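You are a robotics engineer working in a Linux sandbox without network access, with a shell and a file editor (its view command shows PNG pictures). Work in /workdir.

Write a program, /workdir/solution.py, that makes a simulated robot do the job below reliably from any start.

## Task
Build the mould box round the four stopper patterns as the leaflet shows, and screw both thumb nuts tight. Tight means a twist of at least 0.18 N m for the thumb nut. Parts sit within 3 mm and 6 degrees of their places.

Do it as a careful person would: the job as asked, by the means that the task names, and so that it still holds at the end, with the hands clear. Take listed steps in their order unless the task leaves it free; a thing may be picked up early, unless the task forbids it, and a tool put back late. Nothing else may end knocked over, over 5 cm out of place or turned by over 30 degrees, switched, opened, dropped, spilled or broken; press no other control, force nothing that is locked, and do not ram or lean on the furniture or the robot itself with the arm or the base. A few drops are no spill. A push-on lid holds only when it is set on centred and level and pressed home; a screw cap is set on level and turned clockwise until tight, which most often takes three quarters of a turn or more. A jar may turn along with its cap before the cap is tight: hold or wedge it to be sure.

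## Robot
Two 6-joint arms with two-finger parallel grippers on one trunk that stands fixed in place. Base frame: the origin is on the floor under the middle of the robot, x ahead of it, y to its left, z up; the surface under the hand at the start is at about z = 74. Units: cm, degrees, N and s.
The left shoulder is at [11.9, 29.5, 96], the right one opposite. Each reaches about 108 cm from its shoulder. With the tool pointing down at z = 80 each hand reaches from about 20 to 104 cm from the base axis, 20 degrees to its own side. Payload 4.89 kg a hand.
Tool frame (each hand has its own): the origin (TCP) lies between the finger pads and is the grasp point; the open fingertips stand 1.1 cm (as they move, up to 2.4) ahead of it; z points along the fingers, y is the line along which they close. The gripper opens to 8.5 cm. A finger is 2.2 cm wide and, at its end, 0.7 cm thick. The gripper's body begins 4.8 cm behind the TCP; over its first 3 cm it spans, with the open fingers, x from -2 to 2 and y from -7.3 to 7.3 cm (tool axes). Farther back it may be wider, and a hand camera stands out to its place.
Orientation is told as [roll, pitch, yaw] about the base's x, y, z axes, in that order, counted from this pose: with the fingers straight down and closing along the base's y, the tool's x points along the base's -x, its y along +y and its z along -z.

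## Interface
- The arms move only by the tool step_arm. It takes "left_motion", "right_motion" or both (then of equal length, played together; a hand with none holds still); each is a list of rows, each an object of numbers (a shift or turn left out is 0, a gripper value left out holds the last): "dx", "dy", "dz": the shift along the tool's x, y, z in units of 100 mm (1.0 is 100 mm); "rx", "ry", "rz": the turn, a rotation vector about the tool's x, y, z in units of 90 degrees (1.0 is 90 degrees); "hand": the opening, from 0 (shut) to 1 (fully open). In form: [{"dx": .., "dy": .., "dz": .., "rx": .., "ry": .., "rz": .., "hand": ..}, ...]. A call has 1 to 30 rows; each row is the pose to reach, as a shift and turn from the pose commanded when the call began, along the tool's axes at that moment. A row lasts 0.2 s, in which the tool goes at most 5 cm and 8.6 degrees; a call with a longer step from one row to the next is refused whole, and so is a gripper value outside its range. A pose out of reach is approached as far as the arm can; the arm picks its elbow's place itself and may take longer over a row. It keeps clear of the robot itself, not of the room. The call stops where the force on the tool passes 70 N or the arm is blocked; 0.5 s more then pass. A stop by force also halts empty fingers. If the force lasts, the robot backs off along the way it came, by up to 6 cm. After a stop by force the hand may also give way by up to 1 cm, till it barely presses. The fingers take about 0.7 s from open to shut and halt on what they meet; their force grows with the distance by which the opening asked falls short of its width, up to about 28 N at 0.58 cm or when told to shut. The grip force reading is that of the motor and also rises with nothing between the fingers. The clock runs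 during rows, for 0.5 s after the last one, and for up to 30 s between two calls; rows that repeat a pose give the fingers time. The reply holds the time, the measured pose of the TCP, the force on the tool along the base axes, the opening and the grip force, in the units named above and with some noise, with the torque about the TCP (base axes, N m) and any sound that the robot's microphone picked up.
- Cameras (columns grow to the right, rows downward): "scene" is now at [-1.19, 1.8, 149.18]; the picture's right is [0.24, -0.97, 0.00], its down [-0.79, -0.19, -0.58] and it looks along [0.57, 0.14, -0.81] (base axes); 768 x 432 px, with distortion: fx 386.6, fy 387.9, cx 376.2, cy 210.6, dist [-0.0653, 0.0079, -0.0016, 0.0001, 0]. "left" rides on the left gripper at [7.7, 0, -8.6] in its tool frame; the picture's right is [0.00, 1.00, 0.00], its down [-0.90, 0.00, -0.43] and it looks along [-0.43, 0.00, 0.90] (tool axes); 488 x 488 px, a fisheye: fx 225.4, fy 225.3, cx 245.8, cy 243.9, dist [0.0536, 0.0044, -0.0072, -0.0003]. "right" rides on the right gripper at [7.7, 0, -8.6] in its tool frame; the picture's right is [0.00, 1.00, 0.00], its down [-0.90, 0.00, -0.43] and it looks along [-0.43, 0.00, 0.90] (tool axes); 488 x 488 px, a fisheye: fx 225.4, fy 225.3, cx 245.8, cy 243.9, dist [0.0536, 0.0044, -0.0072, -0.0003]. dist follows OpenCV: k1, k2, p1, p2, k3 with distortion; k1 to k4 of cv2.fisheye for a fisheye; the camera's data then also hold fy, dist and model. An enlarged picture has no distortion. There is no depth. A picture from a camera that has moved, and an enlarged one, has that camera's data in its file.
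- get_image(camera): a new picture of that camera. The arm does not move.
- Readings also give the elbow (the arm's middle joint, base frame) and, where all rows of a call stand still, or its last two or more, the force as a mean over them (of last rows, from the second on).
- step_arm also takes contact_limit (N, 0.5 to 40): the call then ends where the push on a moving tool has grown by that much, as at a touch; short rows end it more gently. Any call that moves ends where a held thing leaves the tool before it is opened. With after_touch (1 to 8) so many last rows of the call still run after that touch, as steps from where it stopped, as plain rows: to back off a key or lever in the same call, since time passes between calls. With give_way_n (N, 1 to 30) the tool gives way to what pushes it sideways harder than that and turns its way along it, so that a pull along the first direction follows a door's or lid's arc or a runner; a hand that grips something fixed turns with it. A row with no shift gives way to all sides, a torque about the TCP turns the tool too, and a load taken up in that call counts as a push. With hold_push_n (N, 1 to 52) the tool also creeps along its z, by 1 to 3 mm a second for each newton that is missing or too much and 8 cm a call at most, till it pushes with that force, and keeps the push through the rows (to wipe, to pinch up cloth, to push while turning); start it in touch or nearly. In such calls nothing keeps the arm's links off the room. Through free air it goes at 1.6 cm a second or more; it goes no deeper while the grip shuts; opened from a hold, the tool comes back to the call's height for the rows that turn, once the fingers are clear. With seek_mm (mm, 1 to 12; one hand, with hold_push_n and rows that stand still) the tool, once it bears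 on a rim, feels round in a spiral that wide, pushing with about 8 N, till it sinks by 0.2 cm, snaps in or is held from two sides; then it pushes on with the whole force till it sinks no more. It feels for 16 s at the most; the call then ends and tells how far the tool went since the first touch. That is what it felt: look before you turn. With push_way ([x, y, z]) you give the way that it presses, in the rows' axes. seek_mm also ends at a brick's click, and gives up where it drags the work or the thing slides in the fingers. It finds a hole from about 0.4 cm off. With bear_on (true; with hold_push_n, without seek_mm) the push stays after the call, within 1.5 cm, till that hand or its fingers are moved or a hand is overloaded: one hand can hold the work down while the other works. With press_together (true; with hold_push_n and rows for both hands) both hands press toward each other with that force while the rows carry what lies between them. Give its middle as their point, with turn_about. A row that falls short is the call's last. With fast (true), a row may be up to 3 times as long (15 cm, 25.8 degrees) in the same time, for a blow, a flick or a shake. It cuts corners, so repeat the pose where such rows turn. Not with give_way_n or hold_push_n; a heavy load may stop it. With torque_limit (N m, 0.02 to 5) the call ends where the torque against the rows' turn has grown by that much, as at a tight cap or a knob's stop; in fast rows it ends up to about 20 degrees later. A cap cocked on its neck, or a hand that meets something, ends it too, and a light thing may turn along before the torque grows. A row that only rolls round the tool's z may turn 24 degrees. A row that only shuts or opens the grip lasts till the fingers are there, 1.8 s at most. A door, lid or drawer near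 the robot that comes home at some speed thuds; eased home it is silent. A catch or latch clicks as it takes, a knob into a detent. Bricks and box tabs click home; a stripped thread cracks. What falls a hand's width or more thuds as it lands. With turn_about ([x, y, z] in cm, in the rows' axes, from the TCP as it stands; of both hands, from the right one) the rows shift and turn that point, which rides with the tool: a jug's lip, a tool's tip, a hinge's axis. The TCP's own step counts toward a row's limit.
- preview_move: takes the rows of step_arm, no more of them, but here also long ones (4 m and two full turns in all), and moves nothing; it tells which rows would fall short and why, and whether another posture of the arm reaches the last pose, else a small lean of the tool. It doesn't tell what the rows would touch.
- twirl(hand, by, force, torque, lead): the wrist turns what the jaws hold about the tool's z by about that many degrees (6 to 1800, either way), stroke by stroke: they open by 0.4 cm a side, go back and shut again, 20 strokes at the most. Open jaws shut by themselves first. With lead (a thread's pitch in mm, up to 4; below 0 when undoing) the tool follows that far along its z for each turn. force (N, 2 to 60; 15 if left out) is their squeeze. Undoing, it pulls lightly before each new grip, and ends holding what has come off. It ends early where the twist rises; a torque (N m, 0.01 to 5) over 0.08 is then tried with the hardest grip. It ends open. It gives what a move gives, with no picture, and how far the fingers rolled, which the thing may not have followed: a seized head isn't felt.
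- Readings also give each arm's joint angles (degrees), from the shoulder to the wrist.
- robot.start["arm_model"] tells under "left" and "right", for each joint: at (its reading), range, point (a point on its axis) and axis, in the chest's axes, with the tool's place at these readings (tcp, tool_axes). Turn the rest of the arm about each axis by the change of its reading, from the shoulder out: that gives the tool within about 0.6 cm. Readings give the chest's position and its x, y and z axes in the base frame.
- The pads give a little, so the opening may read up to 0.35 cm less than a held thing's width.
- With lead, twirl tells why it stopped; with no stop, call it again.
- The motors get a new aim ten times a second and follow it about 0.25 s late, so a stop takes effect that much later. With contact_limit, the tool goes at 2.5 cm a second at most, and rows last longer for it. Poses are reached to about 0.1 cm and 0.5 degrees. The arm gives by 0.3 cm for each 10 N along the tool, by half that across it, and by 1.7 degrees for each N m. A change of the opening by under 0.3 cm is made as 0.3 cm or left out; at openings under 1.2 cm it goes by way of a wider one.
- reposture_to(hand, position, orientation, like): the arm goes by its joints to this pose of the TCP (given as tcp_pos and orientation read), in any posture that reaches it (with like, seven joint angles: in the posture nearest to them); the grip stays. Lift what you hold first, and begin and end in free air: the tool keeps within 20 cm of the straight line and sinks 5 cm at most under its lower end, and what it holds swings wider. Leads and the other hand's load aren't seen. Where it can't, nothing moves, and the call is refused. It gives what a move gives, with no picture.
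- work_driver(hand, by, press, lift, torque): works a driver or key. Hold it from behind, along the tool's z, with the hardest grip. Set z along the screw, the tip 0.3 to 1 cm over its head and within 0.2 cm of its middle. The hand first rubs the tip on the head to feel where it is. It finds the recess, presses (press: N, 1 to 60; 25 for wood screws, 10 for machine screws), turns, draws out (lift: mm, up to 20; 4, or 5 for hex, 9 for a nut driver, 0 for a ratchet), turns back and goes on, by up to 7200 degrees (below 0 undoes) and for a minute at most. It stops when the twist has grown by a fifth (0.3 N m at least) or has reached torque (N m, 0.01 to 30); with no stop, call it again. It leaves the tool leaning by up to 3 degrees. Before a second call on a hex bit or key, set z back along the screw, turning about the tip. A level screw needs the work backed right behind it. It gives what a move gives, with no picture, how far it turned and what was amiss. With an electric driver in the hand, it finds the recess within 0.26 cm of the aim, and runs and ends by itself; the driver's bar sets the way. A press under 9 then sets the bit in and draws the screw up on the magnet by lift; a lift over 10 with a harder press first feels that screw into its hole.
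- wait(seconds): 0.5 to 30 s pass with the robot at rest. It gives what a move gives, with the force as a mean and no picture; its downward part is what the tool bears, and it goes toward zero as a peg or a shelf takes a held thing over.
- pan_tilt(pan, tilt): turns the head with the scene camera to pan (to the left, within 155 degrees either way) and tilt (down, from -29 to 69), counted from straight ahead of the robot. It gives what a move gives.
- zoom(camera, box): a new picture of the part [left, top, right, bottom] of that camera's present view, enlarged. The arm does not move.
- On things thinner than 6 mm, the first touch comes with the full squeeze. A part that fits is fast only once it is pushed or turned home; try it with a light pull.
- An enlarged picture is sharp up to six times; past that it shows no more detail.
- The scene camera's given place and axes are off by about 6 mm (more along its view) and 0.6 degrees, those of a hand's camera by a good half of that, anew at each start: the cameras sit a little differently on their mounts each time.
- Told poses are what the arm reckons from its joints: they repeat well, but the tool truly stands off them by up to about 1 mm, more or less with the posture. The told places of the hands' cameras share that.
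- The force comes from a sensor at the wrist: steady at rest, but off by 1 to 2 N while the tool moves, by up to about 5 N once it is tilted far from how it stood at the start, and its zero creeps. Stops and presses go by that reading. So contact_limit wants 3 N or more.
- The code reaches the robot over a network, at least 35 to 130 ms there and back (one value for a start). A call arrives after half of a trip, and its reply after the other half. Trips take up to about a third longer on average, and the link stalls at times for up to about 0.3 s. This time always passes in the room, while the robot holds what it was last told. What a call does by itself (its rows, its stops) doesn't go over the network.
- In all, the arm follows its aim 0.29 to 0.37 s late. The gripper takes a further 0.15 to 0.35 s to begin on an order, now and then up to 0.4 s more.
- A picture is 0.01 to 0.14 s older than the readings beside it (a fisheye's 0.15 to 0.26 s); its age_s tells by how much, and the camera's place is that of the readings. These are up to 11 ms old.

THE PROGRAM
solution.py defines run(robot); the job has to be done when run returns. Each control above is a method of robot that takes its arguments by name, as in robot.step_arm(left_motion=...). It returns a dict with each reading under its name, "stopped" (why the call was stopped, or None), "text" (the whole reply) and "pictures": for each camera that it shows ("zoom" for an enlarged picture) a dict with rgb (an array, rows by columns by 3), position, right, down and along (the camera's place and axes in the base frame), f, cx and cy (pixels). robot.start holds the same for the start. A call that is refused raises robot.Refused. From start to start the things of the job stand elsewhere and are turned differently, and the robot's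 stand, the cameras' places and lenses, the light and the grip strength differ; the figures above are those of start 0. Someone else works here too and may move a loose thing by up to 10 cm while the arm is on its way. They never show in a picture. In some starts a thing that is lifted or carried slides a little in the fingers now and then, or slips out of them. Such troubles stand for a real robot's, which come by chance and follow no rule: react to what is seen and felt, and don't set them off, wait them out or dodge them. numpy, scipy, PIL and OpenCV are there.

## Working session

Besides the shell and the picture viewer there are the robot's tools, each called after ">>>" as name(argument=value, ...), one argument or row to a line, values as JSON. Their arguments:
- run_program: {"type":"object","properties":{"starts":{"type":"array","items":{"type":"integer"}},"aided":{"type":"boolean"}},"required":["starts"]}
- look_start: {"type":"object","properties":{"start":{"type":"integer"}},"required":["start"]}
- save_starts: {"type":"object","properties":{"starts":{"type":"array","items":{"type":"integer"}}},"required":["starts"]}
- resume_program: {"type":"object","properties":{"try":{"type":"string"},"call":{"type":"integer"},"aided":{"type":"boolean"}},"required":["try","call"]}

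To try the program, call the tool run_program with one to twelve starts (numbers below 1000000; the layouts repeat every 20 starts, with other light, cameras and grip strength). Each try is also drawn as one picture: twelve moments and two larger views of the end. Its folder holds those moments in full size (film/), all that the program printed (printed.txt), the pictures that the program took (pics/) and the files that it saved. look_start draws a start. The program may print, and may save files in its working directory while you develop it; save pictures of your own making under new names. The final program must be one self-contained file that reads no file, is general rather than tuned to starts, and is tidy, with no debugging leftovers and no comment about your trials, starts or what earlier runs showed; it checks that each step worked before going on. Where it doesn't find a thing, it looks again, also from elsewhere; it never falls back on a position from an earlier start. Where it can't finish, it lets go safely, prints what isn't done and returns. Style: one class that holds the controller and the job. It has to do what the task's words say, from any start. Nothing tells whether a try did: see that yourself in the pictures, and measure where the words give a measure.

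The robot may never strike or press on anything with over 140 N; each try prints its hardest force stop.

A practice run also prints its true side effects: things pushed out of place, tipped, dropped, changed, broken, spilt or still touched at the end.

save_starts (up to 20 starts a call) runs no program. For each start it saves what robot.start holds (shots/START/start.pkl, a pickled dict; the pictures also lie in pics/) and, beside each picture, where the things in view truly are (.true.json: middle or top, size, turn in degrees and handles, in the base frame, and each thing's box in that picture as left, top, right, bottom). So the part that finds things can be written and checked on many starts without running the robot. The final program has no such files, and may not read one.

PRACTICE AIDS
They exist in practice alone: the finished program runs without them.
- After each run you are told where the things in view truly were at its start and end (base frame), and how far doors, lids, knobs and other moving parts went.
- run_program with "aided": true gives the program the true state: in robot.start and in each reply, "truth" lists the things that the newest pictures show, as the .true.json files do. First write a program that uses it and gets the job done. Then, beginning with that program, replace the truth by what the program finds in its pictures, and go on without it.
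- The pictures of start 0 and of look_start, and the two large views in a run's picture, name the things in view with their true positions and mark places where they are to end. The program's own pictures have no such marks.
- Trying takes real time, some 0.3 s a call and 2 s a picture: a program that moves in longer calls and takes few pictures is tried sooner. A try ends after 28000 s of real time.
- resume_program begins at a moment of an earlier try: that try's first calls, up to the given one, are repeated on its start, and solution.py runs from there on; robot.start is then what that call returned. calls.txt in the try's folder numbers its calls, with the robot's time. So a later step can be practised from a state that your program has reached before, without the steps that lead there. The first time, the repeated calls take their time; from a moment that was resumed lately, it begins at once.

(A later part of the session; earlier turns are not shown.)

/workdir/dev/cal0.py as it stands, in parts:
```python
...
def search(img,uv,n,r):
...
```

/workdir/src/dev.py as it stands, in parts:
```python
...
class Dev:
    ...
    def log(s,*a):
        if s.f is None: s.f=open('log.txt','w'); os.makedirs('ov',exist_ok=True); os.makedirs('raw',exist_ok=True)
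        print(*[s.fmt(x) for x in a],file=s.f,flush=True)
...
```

View /workdir/view/a.png

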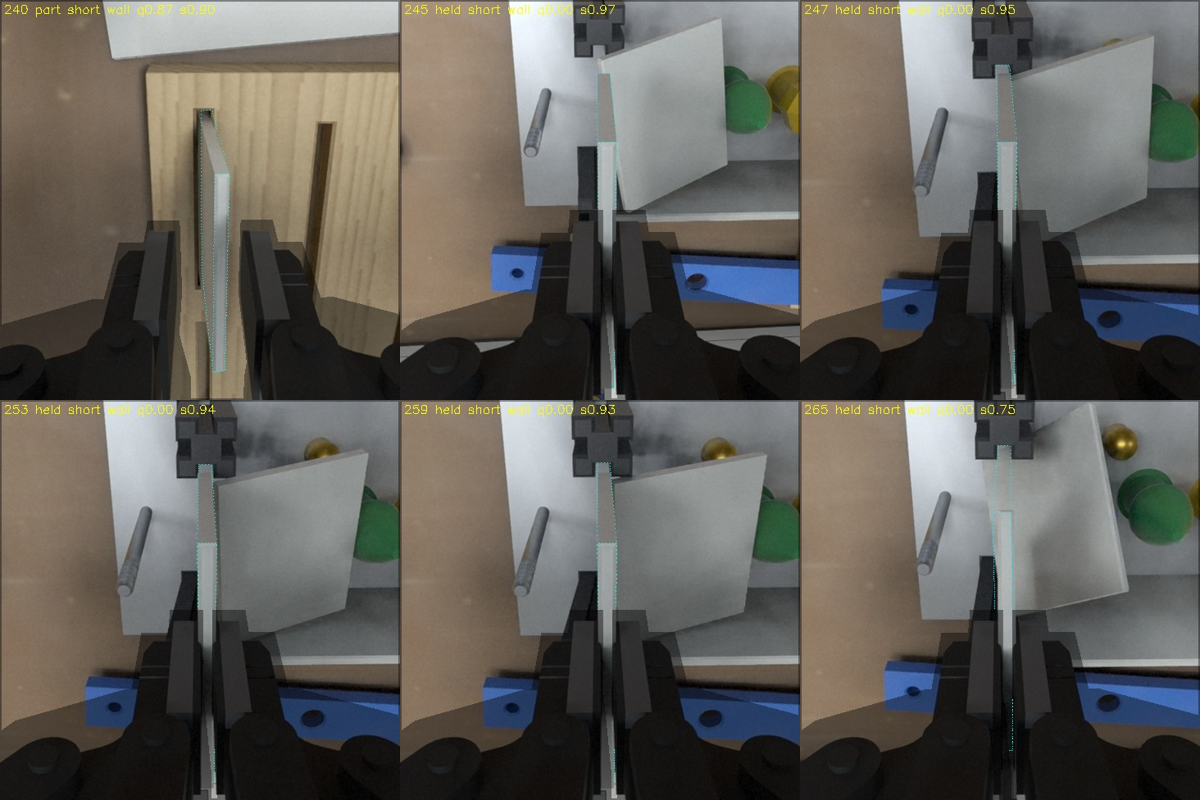

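```bash
cd /workdir && cat > dev/t25.py <<'EOF'
import re,glob,collections
import numpy as np
out=collections.defaultdict(list)
for r in sorted(glob.glob('runs/013*')):
    rests=[]; prev=None; seen=set()
    for l in open(r+'/log.txt'):
        if l.startswith('   rest'):
            m=re.search(r'(\[.*\]) tilt (\S+) .* q (\S+) sup (\S+)',l); rests.append((eval(m[1]),float(m[2]),float(m[3]),float(m[4])))
        elif l.startswith('located'):
            m=re.search(r'located (.*?) \[(\d+),.*?(\d+)\] (none|(\S+) tilt (\S+))',l)
            if m[4]!='none':
                p=eval(m[5]); w=[x for x in rests if x[0]==p]; w=max(w,key=lambda x:x[2]+x[3])
                stage='far' if prev is None else 'near'
                key=(stage,round(p[0]/3),round(p[1]/3))
                if key not in seen: out[m[1].split()[-1],stage].append(f"{w[2]:.2f}/{w[3]:.2f}"[1:].replace('/0','/')+('F' if p[0]>97 or abs(p[1])>46 and not(p[1]>0 and p[0]<80) or p[0]<25 else ''))
                seen.add(key); prev=p if prev is None else None
            else: prev=None
            rests=[]
for k in sorted(out): print(k,' '.join(sorted(out[k],key=lambda s:float(s.split('/')[1].rstrip('F')))))
EOF
python dev/t25.py; python -c "import cv2;print(cv2.__version__, hasattr(cv2,'approxPolyN'))"
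```

```text
('bar', 'far') .71/.68 .80/.82 .77/.90 .94/.91
('bar', 'near') .72/.70 .94/.74 .80/.81 .91/.94
('dome', 'far') .58/.60F .38/.76 .51/.81F .36/.81F .44/.84F .43/.92 .62/.92 .50/.95 .66/.98 .73/.98 .64/1.00 .60/1.00 .58/1.00
('dome', 'near') .86/.89 .89/.95 .80/.96 .84/.97 .88/.97 .67/.97 .83/.97 .86/.99 .89/.99
('funnel', 'far') .52/.46 .73/.47F .72/.47F .48/.47 .52/.47 .66/.49F .63/.49F .52/.49 .36/.49 .57/.50F .71/.51F .47/.53 .66/.55F .65/.62F .66/.63 .83/.75 .91/.77 .91/.78 .73/.80 .76/.81 .79/.81 .79/.84 .81/.93
('funnel', 'near') .50/.51 .61/.51F .54/.58 .58/.60 .62/.61F .80/.61 .81/.66 .85/.67 .75/.69 .81/.73 .86/.73 .84/.76 .93/.83 .88/.91
('nut', 'far') .88/.48 .58/.55F .51/.70 .83/.76 .58/.76 .61/.77 .53/.80F .82/.80 .73/.81 .84/.82 .89/.84 .57/.86
('nut', 'near') .65/.76 .71/.79 .92/.83 .91/.85 .58/.89 .60/.89 .91/.91 .86/.92 .92/.95
('pattern', 'far') .87/.70 .72/.73 .70/.81 .91/.83 .80/.83 .86/.84 .80/.85 .63/.87 .91/.88 .92/.95 .76/.95 .68/.95 .84/.96 .91/.97 .92/.98 .84/.98 .75/.99 .91/.99
('pattern', 'near') .49/.68 .91/.73 .70/.73 .68/.76 .67/.77 .90/.78 .88/.81 .88/.83 .87/.84 .77/.85 .89/.87 .67/.88 .91/.91 .91/.93 .95/.93 .71/.95 .57/.98 .94/.99 .81/.99
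('post', 'far') .41/.45F .49/.52F .60/.55 .40/.64F .77/.66 .74/.90 .75/.96 .64/.97 .81/.97 .90/.98 .81/.98 .65/.99 .83/.99 .80/1.00
('post', 'near') .36/.65 .85/.81 .78/.92 .65/.93 .74/.93 .69/.96 .86/.97 .87/.98 .77/.98 .83/.98
('wall', 'far') .47/.66F .50/.68F .40/.69F .62/.72F .53/.79F .58/.80F .72/.81F .40/.81F .42/.82F .76/.82 .36/.84F .71/.88 .41/.89 .43/.89 .48/.90 .51/.95 .37/.97 .48/.98 .36/.98 .38/.98 .84/.99 .57/1.00
('wall', 'near') .86/.77 .67/.79 .65/.80 .74/.87 .86/.88 .72/.88 .64/.91 .74/.94 .91/.95 .70/.96 .54/1.00
4.12.0 True
```

```bash
cd /workdir && ls && cat build.sh && wc -l src/*.py && cat src/a_core.py | sed -n 1,420p
```

```text
build.sh
dev
pics
runs
shots
solution.py
src
src_v1
src_v2
start0
view
#!/bin/bash
# build.sh [final | path/to/experiment.py]
cd /workdir
if [ "$1" = final ]; then cat src/a_core.py src/b_job.py | grep -v '# DEV$' > solution.py
else cat src/a_core.py src/b_job.py src/dev.py $1 > solution.py; fi
python -c "import ast;ast.parse(open('solution.py').read())" && python -m pyflakes solution.py 2>/dev/null | head
 1021 src/a_core.py
  746 src/b_job.py
   53 src/dev.py
 1820 total
"""Builds the mould box of the leaflet with two arms and their hand cameras.

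Lengths are in cm and angles in degrees. A pose is a 4 x 4 matrix. A part's own
frame has its origin in the middle of its foot and z upward, as it is built in.
"""
import re
from collections import Counter
from functools import lru_cache
from itertools import combinations, product, takewhile
from types import SimpleNamespace

import cv2
import numpy as np
from scipy import ndimage
from scipy.optimize import least_squares
from scipy.spatial import ConvexHull
from scipy.spatial.transform import Rotation

# ---------------------------------------------------------------------- geometry

UP = np.array([0.0, 0.0, 1.0])
TOOL_DOWN = np.diag([-1.0, 1.0, -1.0])


def turn(vector):
    return Rotation.from_rotvec(np.asarray(vector, float), degrees=True).as_matrix()


def turn_vector(matrix):
    return Rotation.from_matrix(matrix[:3, :3]).as_rotvec(degrees=True)


def pose(place=(0, 0, 0), axes=np.eye(3)):
    matrix = np.eye(4)
    matrix[:3, :3], matrix[:3, 3] = axes, place
    return matrix


def upright(x, y, z, yaw=0.0):
    return pose((x, y, z), turn((0, 0, yaw)))


def nudge(step):
    """The pose of a shift (first three numbers) and a rotation vector (last three)."""
    return pose(step[:3], turn(step[3:]))


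def step_of(frame):
    return np.r_[frame[:3, 3], turn_vector(frame)]


def raised(frame, height):
    return pose(height * UP) @ frame


def inverse(frame):
    return pose(-frame[:3, :3].T @ frame[:3, 3], frame[:3, :3].T)


def carry(frame, points):
    return np.asarray(points, float) @ frame[:3, :3].T + frame[:3, 3]


def yaw_of(frame):
    return np.degrees(np.arctan2(frame[1, 0], frame[0, 0]))


def tilt_of(frame):
    return np.degrees(np.arccos(np.clip(frame[2, 2], -1, 1)))


def wrap(angle, period=360.0):
    return (angle + period / 2) % period - period / 2


def gap(first, second):
    """The distance of two poses, seen from above."""
    return float(np.hypot(*(first[:2, 3] - second[:2, 3])))


def circle(radius, z, x=0.0, y=0.0, count=40):
    angle = np.linspace(0, 2 * np.pi, count, endpoint=False)
    return np.c_[x + radius * np.cos(angle), y + radius * np.sin(angle), np.full(count, z)]


def rectangle(half_x, half_y, z, x=0.0, y=0.0):
    return np.array([(x + i * half_x, y + j * half_y, z)
                     for i, j in ((1, 1), (-1, 1), (-1, -1), (1, -1))], float)


def lathe(profile, x=0.0, y=0.0, count=40):
    """The corners of a convex body of revolution, from its (radius, z) profile."""
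    return np.vstack([circle(radius, z, x, y, count) for radius, z in profile])


def block(half_x, half_y, low, high, x=0.0, y=0.0, bevel=0.0):
    levels = [(0, low), (0, high)] if not bevel else [
        (bevel, low), (0, low + bevel), (0, high - bevel), (bevel, high)]
    return np.vstack([rectangle(half_x - cut, half_y - cut, z, x, y) for cut, z in levels])


# ---------------------------------------------------------------------- the kit

TABLE = 74.0
DECK = 1.8                          # the top of the base plate, over its foot
QUARTERS = ((1, 1), (-1, 1), (-1, -1), (1, -1))
RING_X = (-5.1, -1.7, 1.7, 5.1)
DOME_PINS = [(3.4 * i, 2.72 * j) for i, j in QUARTERS]
POCKET_X, POCKET_Y, POCKET_DEPTH = 8.5, 4.2, 1.0
POCKETS = [(POCKET_X * i, POCKET_Y * j) for i, j in QUARTERS]
STUD_X, STUD_TOP = 11.2, 9.7
WALL_HEIGHT, BAR_HEIGHT = 6.0, 1.0
SHANK = lathe([(1.06, 0), (1.06, 1.9)])


def shape(name, colour, solids, marks=(), bores=(), fold=0, foot=0.0, pinch=(0, 0, 0), rests=(0, 87)):
    """A kind of part: convex solids, closed lines on its top and bottom faces, and bores as (radius, x).

    After fold degrees it looks the same again (0 if round), and it is laid out foot cm over
    the table. pinch tells how wide it is where it is gripped, how high up that is, and how
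    far the fingertips reach past there. rests are the tilts at which it may lie after a fall."""
    corners = np.vstack(solids)
    half, height = np.abs(corners[:, :2]).max(0), corners[:, 2].max()
    bores = [[circle(radius, z, x) for z in (0, height)] for radius, x in bores]
    return SimpleNamespace(name=name, colour=colour, solids=solids, corners=corners, bores=bores, fold=fold,
                           marks=list(marks) + sum(bores, []), foot=foot, rests=rests, half=half, height=height,
                           width=pinch[0], waist=pinch[1], bite=pinch[2], size=max(half[0], height / 2),
                           flat=fold == 180, ends_alike=fold >= 90)


def wall(name, half, pinch):
    return shape(name, "white", [block(half, 0.205, 0, WALL_HEIGHT)], fold=180, foot=0.5, pinch=pinch,
                 marks=[rectangle(half, 0.205, z) for z in (0, WALL_HEIGHT)], rests=(0, 20, 38, 54, 67, 79, 90))


def octagon(profile):
    return lathe(profile, count=8) @ turn((0, 0, 22.5))


PLATE = shape("base plate", "white", [block(12.785, 6.78, DECK - 0.01, DECK)], fold=180, marks=(
    [circle(1.33, DECK, x) for x in RING_X] + [rectangle(1.15, 1.15, DECK, x, y) for x, y in POCKETS]))
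STUDS = shape("studs", "white", [lathe([(0.3, DECK), (0.3, STUD_TOP)], i * STUD_X, count=12) for i in (-1, 1)])
PATTERNS = {
    "red": shape("ball pattern", "red", pinch=(2.72, 3.05, 1.1), solids=[SHANK, lathe(
        [(1.38 * np.sin(a), 3.05 + 1.38 * np.cos(a)) for a in np.linspace(0.05, 2.6, 16)])]),
    "yellow": shape("faceted pattern", "yellow", pinch=(2.6, 3.05, 1.1), fold=45, marks=[octagon([(0.71, 4.45)])],
                    solids=[SHANK, octagon([(1.0, 1.9), (1.43, 2.53), (1.43, 3.59), (0.71, 4.45)])],
                    rests=(0, 87, 180)),
    "green": shape("pointed pattern", "green", pinch=(2.62, 2.7, 1.1), solids=[SHANK, lathe(
        [(1.0, 1.9), (1.23, 2.15), (1.32, 2.6), (1.2, 3.2), (0.95, 3.8), (0.18, 5.03)])]),
    "blue": shape("drum pattern", "blue", pinch=(2.68, 2.8, 1.1), rests=(0, 87, 180), solids=[SHANK, lathe(
        [(1.06, 1.85), (1.35, 2.0), (1.35, 3.52), (1.16, 3.91)])]),
}
DOME = shape("locating dome", "yellow", pinch=(1.38, 0.75, 0.45), rests=(0, 90), solids=[lathe(
    [(0.68, 0)] + [(0.68 * np.cos(a), 1.19 + 0.58 * np.sin(a)) for a in np.linspace(0, 1.5, 7)])])
POST = shape("corner post", "black", pinch=(2.0, 5.7, 1.2), fold=90, rests=(0, 90), solids=[
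    block(0.5, 0.5, 0, 7.0)] + [block(0.375, 0.375, 0, 7.0, 0.625 * i, 0.625 * j, bevel=0.15) for i, j in QUARTERS])
LONG_WALL = wall("long wall", 7.91, pinch=(0.4, 4.9, 1.1))
SHORT_WALL = wall("short wall", 3.61, pinch=(0.4, 5.3, 0.7))
WALLS = (LONG_WALL, SHORT_WALL)
BAR = shape("clamp bar", "blue", [block(12.79, 1.405, 0, BAR_HEIGHT)], pinch=(2.8, 0.5, 0.8), fold=180, foot=1.2,
            bores=((0.7, 0), (0.48, -STUD_X), (0.48, STUD_X)), rests=(0, 45, 90))
NUT = shape("thumb nut", "yellow", pinch=(2.72, 0.9, 0.55), rests=(0, 90, 180),
            marks=[circle(0.44, 1.39), circle(0.75, 0)],
            solids=[lathe([(0.75, 0), (0.75, 0.39)]), lathe([(1.41, 0.39), (1.41, 1.32), (1.34, 1.39)])])
FUNNEL = shape("funnel", "orange", pinch=(4.38, 3.75, 1.0), rests=(0, 62, 180), marks=[circle(2.07, 4.24)],
               solids=[lathe([(0.51, 0), (0.51, 1.3)]), lathe([(0.7, 1.3), (2.2, 3.23), (2.2, 4.24)])])
RACK = block(10.0, 6.4, -0.5, 1.4)
SLOTS = [(LONG_WALL, 0, 4.4), (LONG_WALL, 0, 0), (SHORT_WALL, -4.8, -4.4), (SHORT_WALL, 4.8, -4.4)]
RACKED = shape("racked walls", "white", [kind.corners + (x, y, 0) for kind, x, y in SLOTS], fold=180, foot=0.5)
LOOSE_KINDS = [BAR, FUNNEL, *PATTERNS.values(), NUT, POST, DOME]


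def placed(kind, frame):
    return [carry(frame, solid) for solid in kind.solids]


def middle_of(kind, frame):
    return carry(frame, (0, 0, kind.height / 2))


def heights(kind, frame):
    return carry(frame, kind.corners)[:, 2]


def turned(kind, vector):
    """A turn about the part's middle, in its own frame."""
    return pose((0, 0, kind.height / 2), turn(vector)) @ pose((0, 0, -kind.height / 2))


def on_table(kind, frame):
    return raised(frame, TABLE - heights(kind, frame).min())


def is_home(kind, place, frame):
    """Whether a part's pose is within the allowed distance and tilt of its place."""
    return (np.linalg.norm(middle_of(kind, place) - middle_of(kind, frame)) < 0.28
            and tilt_of(inverse(place) @ frame) < 5)


def leaflet(colours):
    """The seats on the plate for each of the leaflet's steps, given the colours of the plate's rings.

    A seat's pose is that of the gripped part, with the fingers closing along its y. It may
    be turned by the turns. The part is caught depth cm over it, the hand keeps aside of
    the part's axis by that much along the plate's y, and it may lean if it is roomy."""
    def seat(kind, x, y, z, depth, yaw=0.0, turns=(0, 180), aside=0.0, roomy=False):
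        return SimpleNamespace(kind=kind, pose=upright(x, y, z, yaw), depth=depth, turns=turns,
                               aside=aside, roomy=roomy, filled=False)

    rim = DECK + WALL_HEIGHT
    top = rim + BAR_HEIGHT
    return [[seat(PATTERNS[colour], x, 0, DECK, 1.05, 22.5 * (colour == "yellow"))
             for colour, x in zip(colours, RING_X)],
            [seat(DOME, x, y, DECK, 0.7, 90, aside=0.4 * np.sign(y)) for x, y in DOME_PINS],
            [seat(POST, x, y, DECK - POCKET_DEPTH, POCKET_DEPTH, turns=range(0, 360, 90)) for x, y in POCKETS],
            [seat(LONG_WALL, 0, i * POCKET_Y, DECK, WALL_HEIGHT, roomy=True) for i in (-1, 1)]
            + [seat(SHORT_WALL, i * POCKET_X, 0, DECK, WALL_HEIGHT, 90, roomy=True) for i in (-1, 1)],
            [seat(BAR, 0, 0, rim, STUD_TOP - rim, roomy=True)],
            [seat(NUT, i * STUD_X, 0, top, STUD_TOP - top, turns=range(0, 360, 30)) for i in (-1, 1)],
            [seat(FUNNEL, 0, 0, top - 1.3, 1.3, turns=range(0, 360, 30), roomy=True)]]


# ---------------------------------------------------------------------- the arms

SIDES = {"left": 1, "right": -1}
WIDE_OPEN = 8.5
MOUNT = pose((7.68, 0, -8.555), turn((0, -25.54, 0)) @ turn((0, 0, 90)))     # a hand's camera, as told


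def other_side(side):
    return "left" if side == "right" else "right"


def tip_reach(opening):
    """How far the fingertips stand ahead of the TCP."""
    return float(np.interp(opening, (0.5, 1.45, 2.65, 4.43, 6.05, 8.53), (2.44, 2.42, 2.38, 2.19, 1.87, 1.07)))


def finger_solids(opening):
    """Pads, their backs and the linkages, in the tool frame."""
    tip, inner, solids = tip_reach(opening), opening / 2, []
    for side in (-1, 1):
        linkage = [(1.5, inner, tip - 3.8), (1.5, inner + 1.4, tip - 3.7), (1.3, inner + 3.3, tip - 4.3),
                   (1.9, inner / 2, -3.6), (1.3, 7.0, -7.0), (1.5, 6.8, -8.2), (2.0, 0.5, -8.2)]
        solids += [block(1.1, 0.35, tip - 3.8, tip, y=side * (inner + 0.35)),
                   block(0.8, 0.35, tip - 4.2, tip - 0.6, y=side * (inner + 1.05)),
                   np.array([(i * x, side * y, z) for x, y, z in linkage for i in (-1, 1)])]
    return solids


PALM = block(1.5, 2.0, -8.0, -4.6)
HAND_BODY = [PALM, lathe([(3.8, -22.0), (3.8, -10.0)], count=12),
             block(1.3, 1.8, -12.0, -8.2, x=-4.3), block(1.8, 1.4, -12.0, -8.2, x=8.1)]


def edge_points(solid, spacing=1.0):
    """Points along the edges of a convex solid."""
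    edges = {tuple(sorted(pair)) for face in ConvexHull(solid).simplices for pair in combinations(face, 2)}
    points = np.vstack([np.linspace(solid[i], solid[j], int(np.linalg.norm(solid[i] - solid[j]) / spacing) + 2)
                        for i, j in edges])
    return points[np.unique(np.round(points / (0.6 * spacing)), axis=0, return_index=True)[1]]


@lru_cache(maxsize=None)
def hand_points(opening):
    return np.vstack([edge_points(solid, 0.9) for solid in finger_solids(opening)]
                     + [edge_points(solid, 2.5) for solid in HAND_BODY])


def hand_pose(place, yaw, lean=0.0):
    """The tool pointing down, with its fingertips swung ahead about their closing line by lean."""
    return pose(place, turn((0, 0, yaw)) @ turn((0, -lean, 0)) @ TOOL_DOWN)


def posture(side, tool):
    """How the arm stands with the tool at a pose: what is left of its reach and of its wrist's
    roll, the tool's yaw counted on from the arm's heading, and the wrist's joints."""
    shoulder = np.array([6.0, 42.0 * SIDES[side], 96.0])
    wrist = tool[:3, 3] - 24.2 * tool[:3, 2]
    out = wrist - shoulder
    heading = np.arctan2(out[1], out[0]) + SIDES[side] * np.arcsin(13.4 / max(np.hypot(*out[:2]), 13.4))
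    across = np.array([-np.sin(heading), np.cos(heading), 0.0])
    link = np.cross(tool[:3, 2], across)
    link /= np.linalg.norm(link)
    forearm = wrist - 10 * link + 13.4 * SIDES[side] * across
    span = np.linalg.norm(forearm - shoulder)
    roll = np.degrees(np.arccos(np.clip(-link @ tool[:3, 0], -1, 1)))
    twist = wrap(np.degrees(np.arctan2(-tool[0, 1], tool[1, 1]) - heading))
    return SimpleNamespace(reach=min(81.7 - span, span - 21), roll=175 - max(roll, abs(twist)),
                           yaw=np.degrees(heading) + twist, joints=np.array([wrist, wrist - 10 * link, forearm]))


def reachable(side, tool):
    arm = posture(side, tool)
    return arm.reach > 1.0 and arm.roll > 8


def strain(side, tool):
    """A cost that rises as the arm nears its limits or reaches across to the other side."""
    arm = posture(side, tool)
    return (2 * ramp(arm.reach, 8, 1) + ramp(arm.roll, 60, 8) + 0.2 * ramp(arm.roll, 175, 60)
            + 3 * ramp(tool[1, 3] * SIDES[side], 0, -45))


def crowding(room):
    """A cost that rises as the room round the hand shrinks."""
    return float(np.interp(room, (-3, 0, 0.4, 1.0, 2.0), (60, 25, 8, 1.5, 0)))


def pulled_in(side, tool):
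    """The pose, shifted toward the shoulder as far as the arm's reach calls for."""
    inward = np.array([6.0, 42.0 * SIDES[side], tool[2, 3]]) - tool[:3, 3]
    for _ in range(4):
        short = 0.9 - posture(side, tool).reach
        if short < 0.01 or np.linalg.norm(inward) < 50:
            break
        tool = pose(short * inward / np.linalg.norm(inward)) @ tool
    return tool


def between(side, start, goal, stride=4.0):
    """Poses from start to goal, a row apart, that keep the wrist's roll within its range."""
    yaws = [posture(side, tool).yaw for tool in (start, goal)]
    swings = [turn_vector(turn((0, 0, -yaw)) @ tool[:3, :3] @ TOOL_DOWN) for yaw, tool in zip(yaws, (start, goal))]
    shift, swing = goal[:3, 3] - start[:3, 3], swings[1] - swings[0]
    count = int(max(np.linalg.norm(shift) / stride, np.hypot(yaws[1] - yaws[0], np.linalg.norm(swing)) / 7.8)) + 1
    return [pose(start[:3, 3] + share * shift, turn((0, 0, yaws[0] + share * (yaws[1] - yaws[0])))
                 @ turn(swings[0] + share * swing) @ TOOL_DOWN) for share in np.arange(1, count + 1) / count]


def route(side, start, goal, z, back):
    """Poses that go up to the level z, across (back cm nearer to the robot) and down to the goal."""
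    high = [raised(tool, max(z - tool[2, 3], 0)) for tool in (start, goal)]
    near = [pose((-np.clip(tool[0, 3] - 60, 0, back), 0, 0)) @ tool for tool in high]
    corners = [start, high[0], near[0], near[1], high[1], goal]
    return [pulled_in(side, tool) for first, second in zip(corners, corners[1:])
            if second is goal or not np.allclose(first, second) for tool in between(side, first, second)]


# ---------------------------------------------------------------------- grips


def pinch_pose(kind, slant, pitch=0.0, aside=0.0):
    """The tool's pose in the frame of a part that it grips.

    Both are tipped about the closing line: the part by pitch, and the tool by slant. A slanting
    hand grips near the pads' lower corner, and a part on its side is gripped well off its foot."""
    corner = 0.7 * np.clip(slant / 30, -1, 1)
    waist = max(kind.waist, 1.1) if 45 < abs(pitch) < 135 else kind.waist
    pad = np.array([corner + aside, 0, tip_reach(kind.width) - kind.bite])
    return hand_pose((0, 0, waist), 0, pitch + slant) @ pose(-pad)


def edge_pinch(kind):
    """The tool's pose in the frame of a flat part that it grips by its long edges, near one end."""
    place = (min(kind.half[0] - 0.7, 5.0), tip_reach(kind.height) - kind.half[1] + 0.05, kind.height / 2)
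    return pose(place, turn((90, 0, 0)))


def fingertips(opening):
    return rectangle(1.1, opening / 2 + 0.7, tip_reach(opening))


def grasps(kind, frame):
    """The ways to grip a part where it rests, the handiest first.

    spin turns its frame so that the fingers close along y, or along z if they take it by its
    edges. steps counts how often it has to be laid down before it can be brought upright."""
    flips = [pose(), turned(kind, (180, 0, 0))][:1 + kind.ends_alike]
    found = []
    for flip, angle in product(flips, range(0, 360, kind.fold or 15)):
        spin = flip @ upright(0, 0, 0, angle)
        up = (frame @ spin)[2, :3]
        if kind.flat and up[1] > 0.6:
            found.append(SimpleNamespace(spin=spin, edgewise=True, width=kind.height, slant=0, pitch=0, steps=1,
                                         cost=12 + 10 * (1 - up[1])))
        if abs(up[1]) < (0.75 if kind.flat else 0.14):
            pitch = np.degrees(np.arctan2(-up[0], up[2]))
            for slant in range(-45, 46, 15):
                steps = int((abs(wrap(pitch + slant)) + 38) // 90)
                found.append(SimpleNamespace(spin=spin, edgewise=False, width=kind.width, slant=slant, pitch=pitch,
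                                             steps=steps, cost=12 * steps + abs(slant) / 10 + 10 * up[1] ** 2))
    return sorted(found, key=lambda grasp: grasp.cost)


def squared(kind, frame):
    """The pose that a part takes between the pads: turned about its waist till its y is level, if it nearly is."""
    if abs(frame[2, 1]) > 0.14:
        return frame
    waist = carry(frame, (0, 0, kind.waist))
    swing = turn(np.degrees(frame[2, 1]) * np.cross(UP, frame[:3, 1]))
    return pose(waist, swing) @ pose(-waist) @ frame


def is_aloft(kind, frame):
    """Whether a part rests on the plate or on something else as high."""
    return heights(kind, frame).min() > TABLE + 1.5


def gripping_pose(kind, frame, grasp, pinch):
    """The part's pose as it is gripped and the tool's, with the fingertips kept off what the part lies on."""
    frame = squared(kind, frame @ grasp.spin)
    ground = heights(kind, frame).min() if is_aloft(kind, frame) else TABLE
    sunk = ground + (0.05 if grasp.edgewise else 0.15) - carry(frame @ pinch, fingertips(grasp.width))[:, 2].min()
    return frame, raised(frame @ pinch, max(sunk, 0))


def drawn_back(tool, distance):
    """The tool drawn off a part, as near to straight up as its fingers allow."""
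    way = UP - tool[2, 1] * tool[:3, 1]
    return pose(distance * way / way[2]) @ tool


def meeting(kind, giver, taker, grip):
    """Where two slanting hands meet to pass on a flat part that the giver holds by its edges.

    Gives the giver's pose, and the taker's in the frame of the held part."""
    options = []
    for flip, roll, yaw in product((0, 180), (-45, 45), range(0, 360, 15)):
```

```bash
cd /workdir && sed -n 420,730p src/a_core.py
```

```text
    for flip, roll, yaw in product((0, 180), (-45, 45), range(0, 360, 15)):
        side_up = turned(kind, (flip, 0, 0))
        pinch = side_up @ pose((min(edge_pinch(kind)[0, 3] - 4.6, 0), 0, 0)) @ pinch_pose(kind, 0)
        frame = upright(58, 0, TABLE + 28, yaw) @ pose(axes=turn((roll, 0, 0))) @ side_up
        tools = {giver: frame @ inverse(grip), taker: frame @ pinch}
        if all(tool[2, 2] < -0.5 and tool[1, 2] * SIDES[side] < -0.45 and reachable(side, tool)
               for side, tool in tools.items()):
            options.append((sum(strain(side, tool) for side, tool in tools.items()), tools[giver], pinch))
    if not options:
        raise RuntimeError(f"the hands cannot pass the {kind.name} on")
    return min(options, key=lambda option: option[0])[1:]


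def slide_spread(kind):
    """How far a part may have slid in the fingers. A dome is too small to tell its depth and tilt by."""
    return np.array((0.05, 0.1, 0.3, 1.5, 1.5, 0) if kind is DOME else (0.3, 0.2, 0.3, 5, 5, 0.5))


def threading(kind, depth):
    """The poses, in its seat's frame, by which a wall enters its two slots one end after the other."""
    half, poses = kind.half[0], []
    for inward, first, second in ((0.15, 0.45, 1.5), (0.15, -0.6, 0.45), (-0.04, -0.6, 0.45),
                                  (-0.1, -0.6, -0.3), (0, -0.9, -0.9)):
        slope = np.degrees(np.arcsin((second - first) / (2 * half)))
        poses.append(pose((inward - half, 0, depth + first), turn((0, -slope, 0))) @ pose((half, 0, 0)))
    return poses


# ---------------------------------------------------------------------- pictures


def ramp(value, start, end):
    return np.clip((value - start) / (end - start), 0, 1)


def table_tone(rgb):
    """The table's log colour in a picture, or None where little of the table shows."""
    log = np.log(cv2.blur(rgb, (5, 5))[::4, ::4] + 6.0).reshape(-1, 3)
    red, blue = log[:, 0] - log[:, 1], log[:, 2] - log[:, 1]
    brown = (red > 0.06) & (red < 0.45) & (blue < -0.06) & (blue > -0.4) & (log[:, 1] > 3.7)
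    brown &= np.abs(red + blue) < 0.14
    if brown.mean() < 0.25:
        return None
    return np.array([np.median(channel[brown]) for channel in (red, blue, log[:, 1])])


def roughness(image):
    return np.sqrt(np.maximum(cv2.blur(image * image, (5, 5)) - cv2.blur(image, (5, 5)) ** 2, 0))


def dip(view, image):
    """How far each pixel lies below what is round it, for spots as small as the parts."""
    size = int(np.clip(4.5 * view.focal / max(view.told[2, 3] - TABLE - 8, 8), 15, 400))
    return cv2.morphologyEx(image, cv2.MORPH_BLACKHAT, np.ones((size, size), np.uint8))


def colour_score(view, colour):
    """How well each pixel has the colour, from 0 to 1, judged against the table's tone."""
    if colour not in view.scores:
        red, blue, light = view.tones
        warmth, edge = red - blue, red - 0.32 + 0.17 * blue
        view.scores[colour] = {
            "red": lambda: ramp(red, 0.4, 0.65) * ramp(blue, -0.55, -0.35) * ramp(blue, 0.3, 0.15),
            "green": lambda: ramp(red, -0.05, -0.3) * ramp(blue, -0.05, -0.2),
            "blue": lambda: ramp(blue, 0.2, 0.36) * ramp(red, 0.1, -0.05),
            "orange": lambda: ramp(edge, -0.08, 0.02) * ramp(blue, -0.25, -0.45),
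            "yellow": lambda: ramp(edge, 0.04, -0.04) * ramp(red, -0.25, -0.1) * np.maximum(
                ramp(blue, -0.45, -0.7), ramp(blue, -0.2, -0.3) * ramp(light, 0.65, 0.8)),
            "black": lambda: (ramp(np.hypot(red, blue), 0.5, 0.35)
                              * np.maximum(ramp(light, -0.45, -0.8), ramp(warmth, 0.2, 0.1) * ramp(light, 0.25, 0.05))
                              * ramp(dip(view, cv2.blur(light + 1.5 * warmth, (3, 3))), 0.3, 0.6)),
            "white": lambda: (ramp(np.hypot(red, blue), 0.24, 0.14) * ramp(light, -0.5, -0.25)),
            "table": lambda: (ramp(warmth, 0.08, 0.14) * ramp(warmth, 0.62, 0.54)
                              * ramp(np.abs(red + blue), 0.12, 0.08)
                              * ramp(light, -0.9, -0.7) * ramp(light, 0.5, 0.4) * ramp(roughness(light), 0.13, 0.08)),
        }[colour]().astype(np.float32)
    return view.scores[colour]


def project(view, points):
    local = carry(view.sight, points)
    return view.focal * local[..., :2] / np.maximum(local[..., 2:], 1.0) + view.centre


def point_at(view, pixel, z):
    """Where a pixel's ray meets the level z."""
    camera = inverse(view.sight)
    ray = camera[:3, :3] @ np.r_[(np.asarray(pixel) - view.centre) / view.focal, 1.0]
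    return camera[:3, 3] + ray * (z - camera[2, 3]) / min(ray[2], -1e-3)


def paint(mask, outlines):
    for outline in outlines:
        hull = cv2.convexHull(np.clip(outline, -2e4, 2e4).astype(np.float32))
        cv2.fillConvexPoly(mask, np.round(hull[:, 0] * 16).astype(np.int32), 1, shift=4)
    return mask


def cover(view, solids):
    """The pixels that the solids (base frame) cover, with a small rim."""
    outlines = [project(view, solid) for solid in solids if carry(view.sight, solid)[:, 2].min() > 1]
    rim = 2 * int(1.5 + view.focal / 300) + 1
    return cv2.dilate(paint(np.zeros(view.free.shape, np.uint8), outlines), np.ones((rim, rim)))


def hide(view, solids):
    """The view with the solids masked out as well."""
    return SimpleNamespace(**{**vars(view), "free": view.free * (1 - cover(view, solids))})


def hide_nearer(view, solids, point):
    """The view with those of the solids masked out that may stand in front of a point."""
    eye = inverse(view.sight)[:3, 3]
    return hide(view, [solid for solid in solids
                       if np.linalg.norm(solid - eye, axis=1).min() < np.linalg.norm(point - eye)])


def pick_pixels(image, pixels):
    pixels = np.asarray(pixels, np.float32)
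    return cv2.remap(image, pixels[..., 0], pixels[..., 1], cv2.INTER_LINEAR)


def match(view, kind, frame, slack):
    """Slides the part's silhouette over its colour, by up to slack cm.

    Gives how well it fills the silhouette and no more (1 at best) and the shifted pose,
    or None where too little of the place shows."""
    middle = middle_of(kind, frame)
    depth = carry(view.sight, middle)[2]
    if depth < 4:
        return None
    shrink = min(1.0, min(16, 30 / slack) * depth / view.focal)
    per_cm = shrink * view.focal / depth
    outlines = [project(view, carry(frame, solid)) * shrink for solid in kind.solids]
    rim, room = int(0.45 * per_cm + 1.5), int(slack * per_cm + 1)
    low = np.floor(np.vstack(outlines).min(0)) - rim - 1
    size = (np.ceil(np.vstack(outlines).max(0)) + rim + 2 - low).astype(int)
    if size.max() > 1500 or (low + size < 0).any() or (low > shrink * np.array(view.free.shape[::-1])).any():
        return None
    inside = paint(np.zeros(size[::-1], np.uint8), [outline - low for outline in outlines])
    around = cv2.dilate(inside, cv2.getStructuringElement(cv2.MORPH_ELLIPSE, (2 * rim + 1,) * 2)) - inside
    warp = np.array([[shrink, 0, room - low[0]], [0, shrink, room - low[1]]])
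    score, free = (cv2.warpAffine(image, warp, tuple(int(n) for n in size + 2 * room))
                   for image in (colour_score(view, kind.colour), view.free))
    means, shown = [], []
    for region in (inside.astype(np.float32), around.astype(np.float32)):
        seen = cv2.matchTemplate(free, region, cv2.TM_CCORR)
        means.append(cv2.matchTemplate(score * free, region, cv2.TM_CCORR) / np.maximum(seen, 1))
        shown.append(seen / region.sum())
    if shown[0][room, room] < 0.55 or shown[1][room, room] < 0.25:
        return None
    quality = np.where((shown[0] > 0.5) & (shown[1] > 0.2), means[0] - 1.8 * means[1], -1)
    row, column = np.unravel_index(quality.argmax(), quality.shape)
    pixel = project(view, middle) + np.array([column - room, row - room]) / shrink
    return float(quality.max()), pose(point_at(view, pixel, middle[2]) - middle) @ frame


def along_loop(loop, flat, spacing):
    """Evenly spread points of a closed line and the normals of its picture there."""
    ahead = np.roll(flat, -1, 0) - flat
    length = np.linalg.norm(ahead, axis=1) + 1e-9
    marks = np.arange(spacing / 2, min(length.sum(), 6000), spacing)
    starts = np.cumsum(length) - length
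    leg = np.searchsorted(starts, marks, side="right") - 1
    share = ((marks - starts[leg]) / length[leg])[:, None]
    normal = ahead[leg][:, ::-1] * (1, -1) / length[leg, None]
    return loop[leg] * (1 - share) + np.roll(loop, -1, 0)[leg] * share, normal


def outside(outline, pixels):
    """How far the pixels lie outside the convex hull of an outline, below 0 if within."""
    corners = cv2.convexHull(outline.astype(np.float32))[:, 0]
    outward = (np.roll(corners, -1, 0) - corners)[:, ::-1] * (1, -1)
    outward /= np.linalg.norm(outward, axis=1, keepdims=True) + 1e-9
    return (pixels @ outward.T - (corners * outward).sum(1)).max(1)


def trace(view, kind, frame, spacing=4.0):
    """The points of a part where the view shows an edge, their normals in the picture,
    and whether each lies on the silhouette (its normal then points outward)."""
    def flat(points):
        return project(view, carry(frame, points))

    found, outlines = [], [flat(solid) for solid in kind.solids]
    for solid, outline in zip(kind.solids, outlines):
        hull = cv2.convexHull(outline.astype(np.float32), returnPoints=False)[:, 0]
        points, normals = along_loop(solid[hull], outline[hull], spacing)
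        keep = np.ones(len(points), bool)
        for other in outlines:
            keep &= other is outline or outside(other, flat(points) + 1.5 * normals) > 1.0
        found.append((points[keep], normals[keep], np.ones(keep.sum(), bool)))
    eye = inverse(view.sight @ frame)[2, 3]
    for mark in kind.marks:
        if eye > kind.height if mark[0, 2] > 0 else eye < 0:
            points, normals = along_loop(mark, flat(mark), spacing)
            found.append((points, normals, np.zeros(len(points), bool)))
    for far, near in (bore if eye > 0 else bore[::-1] for bore in kind.bores):
        points, normals = along_loop(far, flat(far), spacing)
        keep = outside(flat(near), flat(points)) < -1.0
        found.append((points[keep], normals[keep], np.zeros(keep.sum(), bool)))
    points, normals, outer = (np.concatenate(column) for column in zip(*found))
    shown = pick_pixels(view.free, project(view, carry(frame, points))[None])[0] > 0.99
    return points[shown], normals[shown], outer[shown]


def find_edges(view, kind, frame, radius):
    """Looks for each traced point's edge within radius pixels along its normal.

    Gives the points, the normals, the edges' pixels and a weight (0 where there is none)."""
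    points, normals, outer = trace(view, kind, frame)
    if len(points) < 4:
        return np.zeros((0, 3)), np.zeros((0, 2)), np.zeros((0, 2)), np.zeros(0)
    pixels = project(view, carry(frame, points))
    steps = np.arange(-radius - 3, radius + 3.1, 0.5)
    lines = pixels[:, None] + steps[:, None] * normals[:, None]
    tangents = normals[:, None, ::-1] * (1, -1)
    root = np.sqrt(sum(pick_pixels(view.rgb, lines + side * tangents) + 6.0 for side in (-1, 0, 1)) / 3 / view.light)
    colours = 2 * root - root.mean(2, keepdims=True)
    slope = np.linalg.norm(ndimage.gaussian_filter1d(colours, 1.5, axis=1, order=1), axis=2) * 2
    own = pick_pixels(colour_score(view, kind.colour), lines)
    drop = np.roll(own, 5, 1) - np.roll(own, -5, 1)
    merit = np.sqrt(slope) * np.where(outer[:, None], np.clip(0.35 + drop, 0.1, 1), 1)
    merit *= np.exp(-0.5 * (steps / (0.5 + radius)) ** 2) * (np.abs(steps) <= radius)
    merit *= (slope >= np.roll(slope, 1, 1)) & (slope >= np.roll(slope, -1, 1))
    merit *= pick_pixels(view.free, lines) > 0.99
    rows, best = np.arange(len(points)), np.clip(merit.argmax(1), 1, len(steps) - 2)
    before, peak, after = (slope[rows, best + i] for i in (-1, 0, 1))
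    offset = steps[best] + 0.25 * np.clip((before - after) / (before - 2 * peak + after - 1e-9), -1, 1)
    return points, normals, pixels + offset[:, None] * normals, ramp(peak, 0.012, 0.04) * (merit.max(1) > 0)


def fit(views, kind, frame, spread, search=0.25, base_axes=False):
    """Pulls a part's pose onto the edges in the views.

    spread holds how far each of its six freedoms (about its middle, in its own or the base's axes)
    may be off, search how far the edges may be. Gives the pose and the share of edges that agree,
    which is lowered where those disagree that tell how far along its x the part lies."""
    stiffness = 1 / np.maximum(np.asarray(spread, float), 1e-4) ** 2
    centre = pose((0, 0, kind.height / 2), frame[:3, :3].T if base_axes else np.eye(3))
    total, current, support = np.zeros(6), frame, 0.0
    for share in (1.0, 0.6, 0.35, 0.2, 0.0, 0.0) if views else ():
        sightings = []
        for view in views:
            depth = max(carry(view.sight, current[:3, 3])[2], 4.0)
            radius = max(2.5, share * search * view.focal / depth)
            sightings.append((view, radius, *find_edges(view, kind, current, radius)))
        for _ in range(3):
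            curvature, pull, agreed, telling = np.diag(stiffness), -stiffness * total, [], []
            for view, radius, points, normals, edges, weight in sightings:
                local = carry(view.sight @ current, points)
                miss = ((edges - project(view, carry(current, points))) * normals).sum(1)
                towards = np.c_[normals, -(normals * local[:, :2]).sum(1) / local[:, 2]]
                towards = towards * view.focal / local[:, 2:] @ (view.sight @ current @ centre)[:3, :3]
                slope = np.c_[towards, np.radians(np.cross(carry(inverse(centre), points), towards))]
                agreed.append((np.abs(miss) < 1.0 + view.focal / 1500) & (weight > 0))
                telling.append((towards @ centre[0, :3]) ** 2)
                weight = weight / (1 + (3 * miss / radius) ** 2) / 4
                curvature = curvature + slope.T @ (slope * weight[:, None])
                pull = pull + slope.T @ (weight * miss)
            total = total + np.linalg.solve(curvature, pull)
            current = frame @ centre @ nudge(total) @ inverse(centre)
        agreed, telling = np.concatenate(agreed), np.concatenate(telling)
        support = agreed.sum() / max(len(agreed), 25)
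        support = min(support, (support + telling[agreed].sum() / (telling.sum() + 1e-9)) / 2)
    return current, float(support)


def fit_along(views, kind, frame, spread, reach, **options):
    """Like fit, but a long part is also tried up to reach cm farther along either way, coarsely and then finely."""
    best = fit(views, kind, frame, spread, **options)
    for stride, count in ((0.5, int(reach / 0.5)), (0.15, 2)) if kind.flat and reach else ():
        start = (inverse(frame) @ best[0])[0, 3]
        for index, way in product(range(1, count + 1), (-1, 1)):
            if best[1] < 0.85:
                trial = fit(views, kind, frame @ pose((start + way * index * stride, 0, 0)), spread, **options)
                best = max(best, trial, key=lambda option: option[1])
    return best


def remeasure(view, kind, frame):
    """The pose of a resting part from one view of where it was, or None if it is not there.

    A part that is hidden keeps its pose."""
    tilt = tilt_of(frame)
    if tilt < 10:
        spread = (0.5, 0.5, 0.6 * (kind is FUNNEL), 3 * (kind in WALLS), 0, 8 * bool(kind.fold))
    else:
        spread = (0.5, 0.5, 0, 0, 0, 8 * (tilt < 170 or bool(kind.fold)))
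    seen, support = fit_along([view], kind, frame, spread, 1.0, search=0.35, base_axes=tilt >= 10)
    if support < 0.75:
        trial = fit([view], kind, confirm([view], kind, frame, slack=1.0)[1], spread, 0.35, base_axes=tilt >= 10)
        seen, support = max((seen, support), trial, key=lambda option: option[1])
    hit = match(view, kind, seen, 0.1)
    dev.fit(None, "part", view, kind, frame, seen, hit[0] if hit else 0, support)  # DEV
    if support > 0.55 if kind.flat else hit and hit[0] > 0.3 and support > 0.4:
        return seen
    return None if kind.flat or match(view, kind, frame, 0.1) else frame


def calibrate(groups, frame):
    """Finds from views of the base plate how the camera truly sits on its mount.

    Within a group of views only the wrist has rolled, so they share the arm's own small error.
    Gives the camera's correction, the plate's pose and the share of edges that agree."""
    sightings = []
    for group, views in enumerate(groups):
        for view in views:
            seen, _ = fit([view], PLATE, frame, (1, 1, 0.5, 0, 0, 2), search=0.8)
            sightings.append((group, view, *find_edges(view, PLATE, seen, 2.5)))

    def misses(guess):
```

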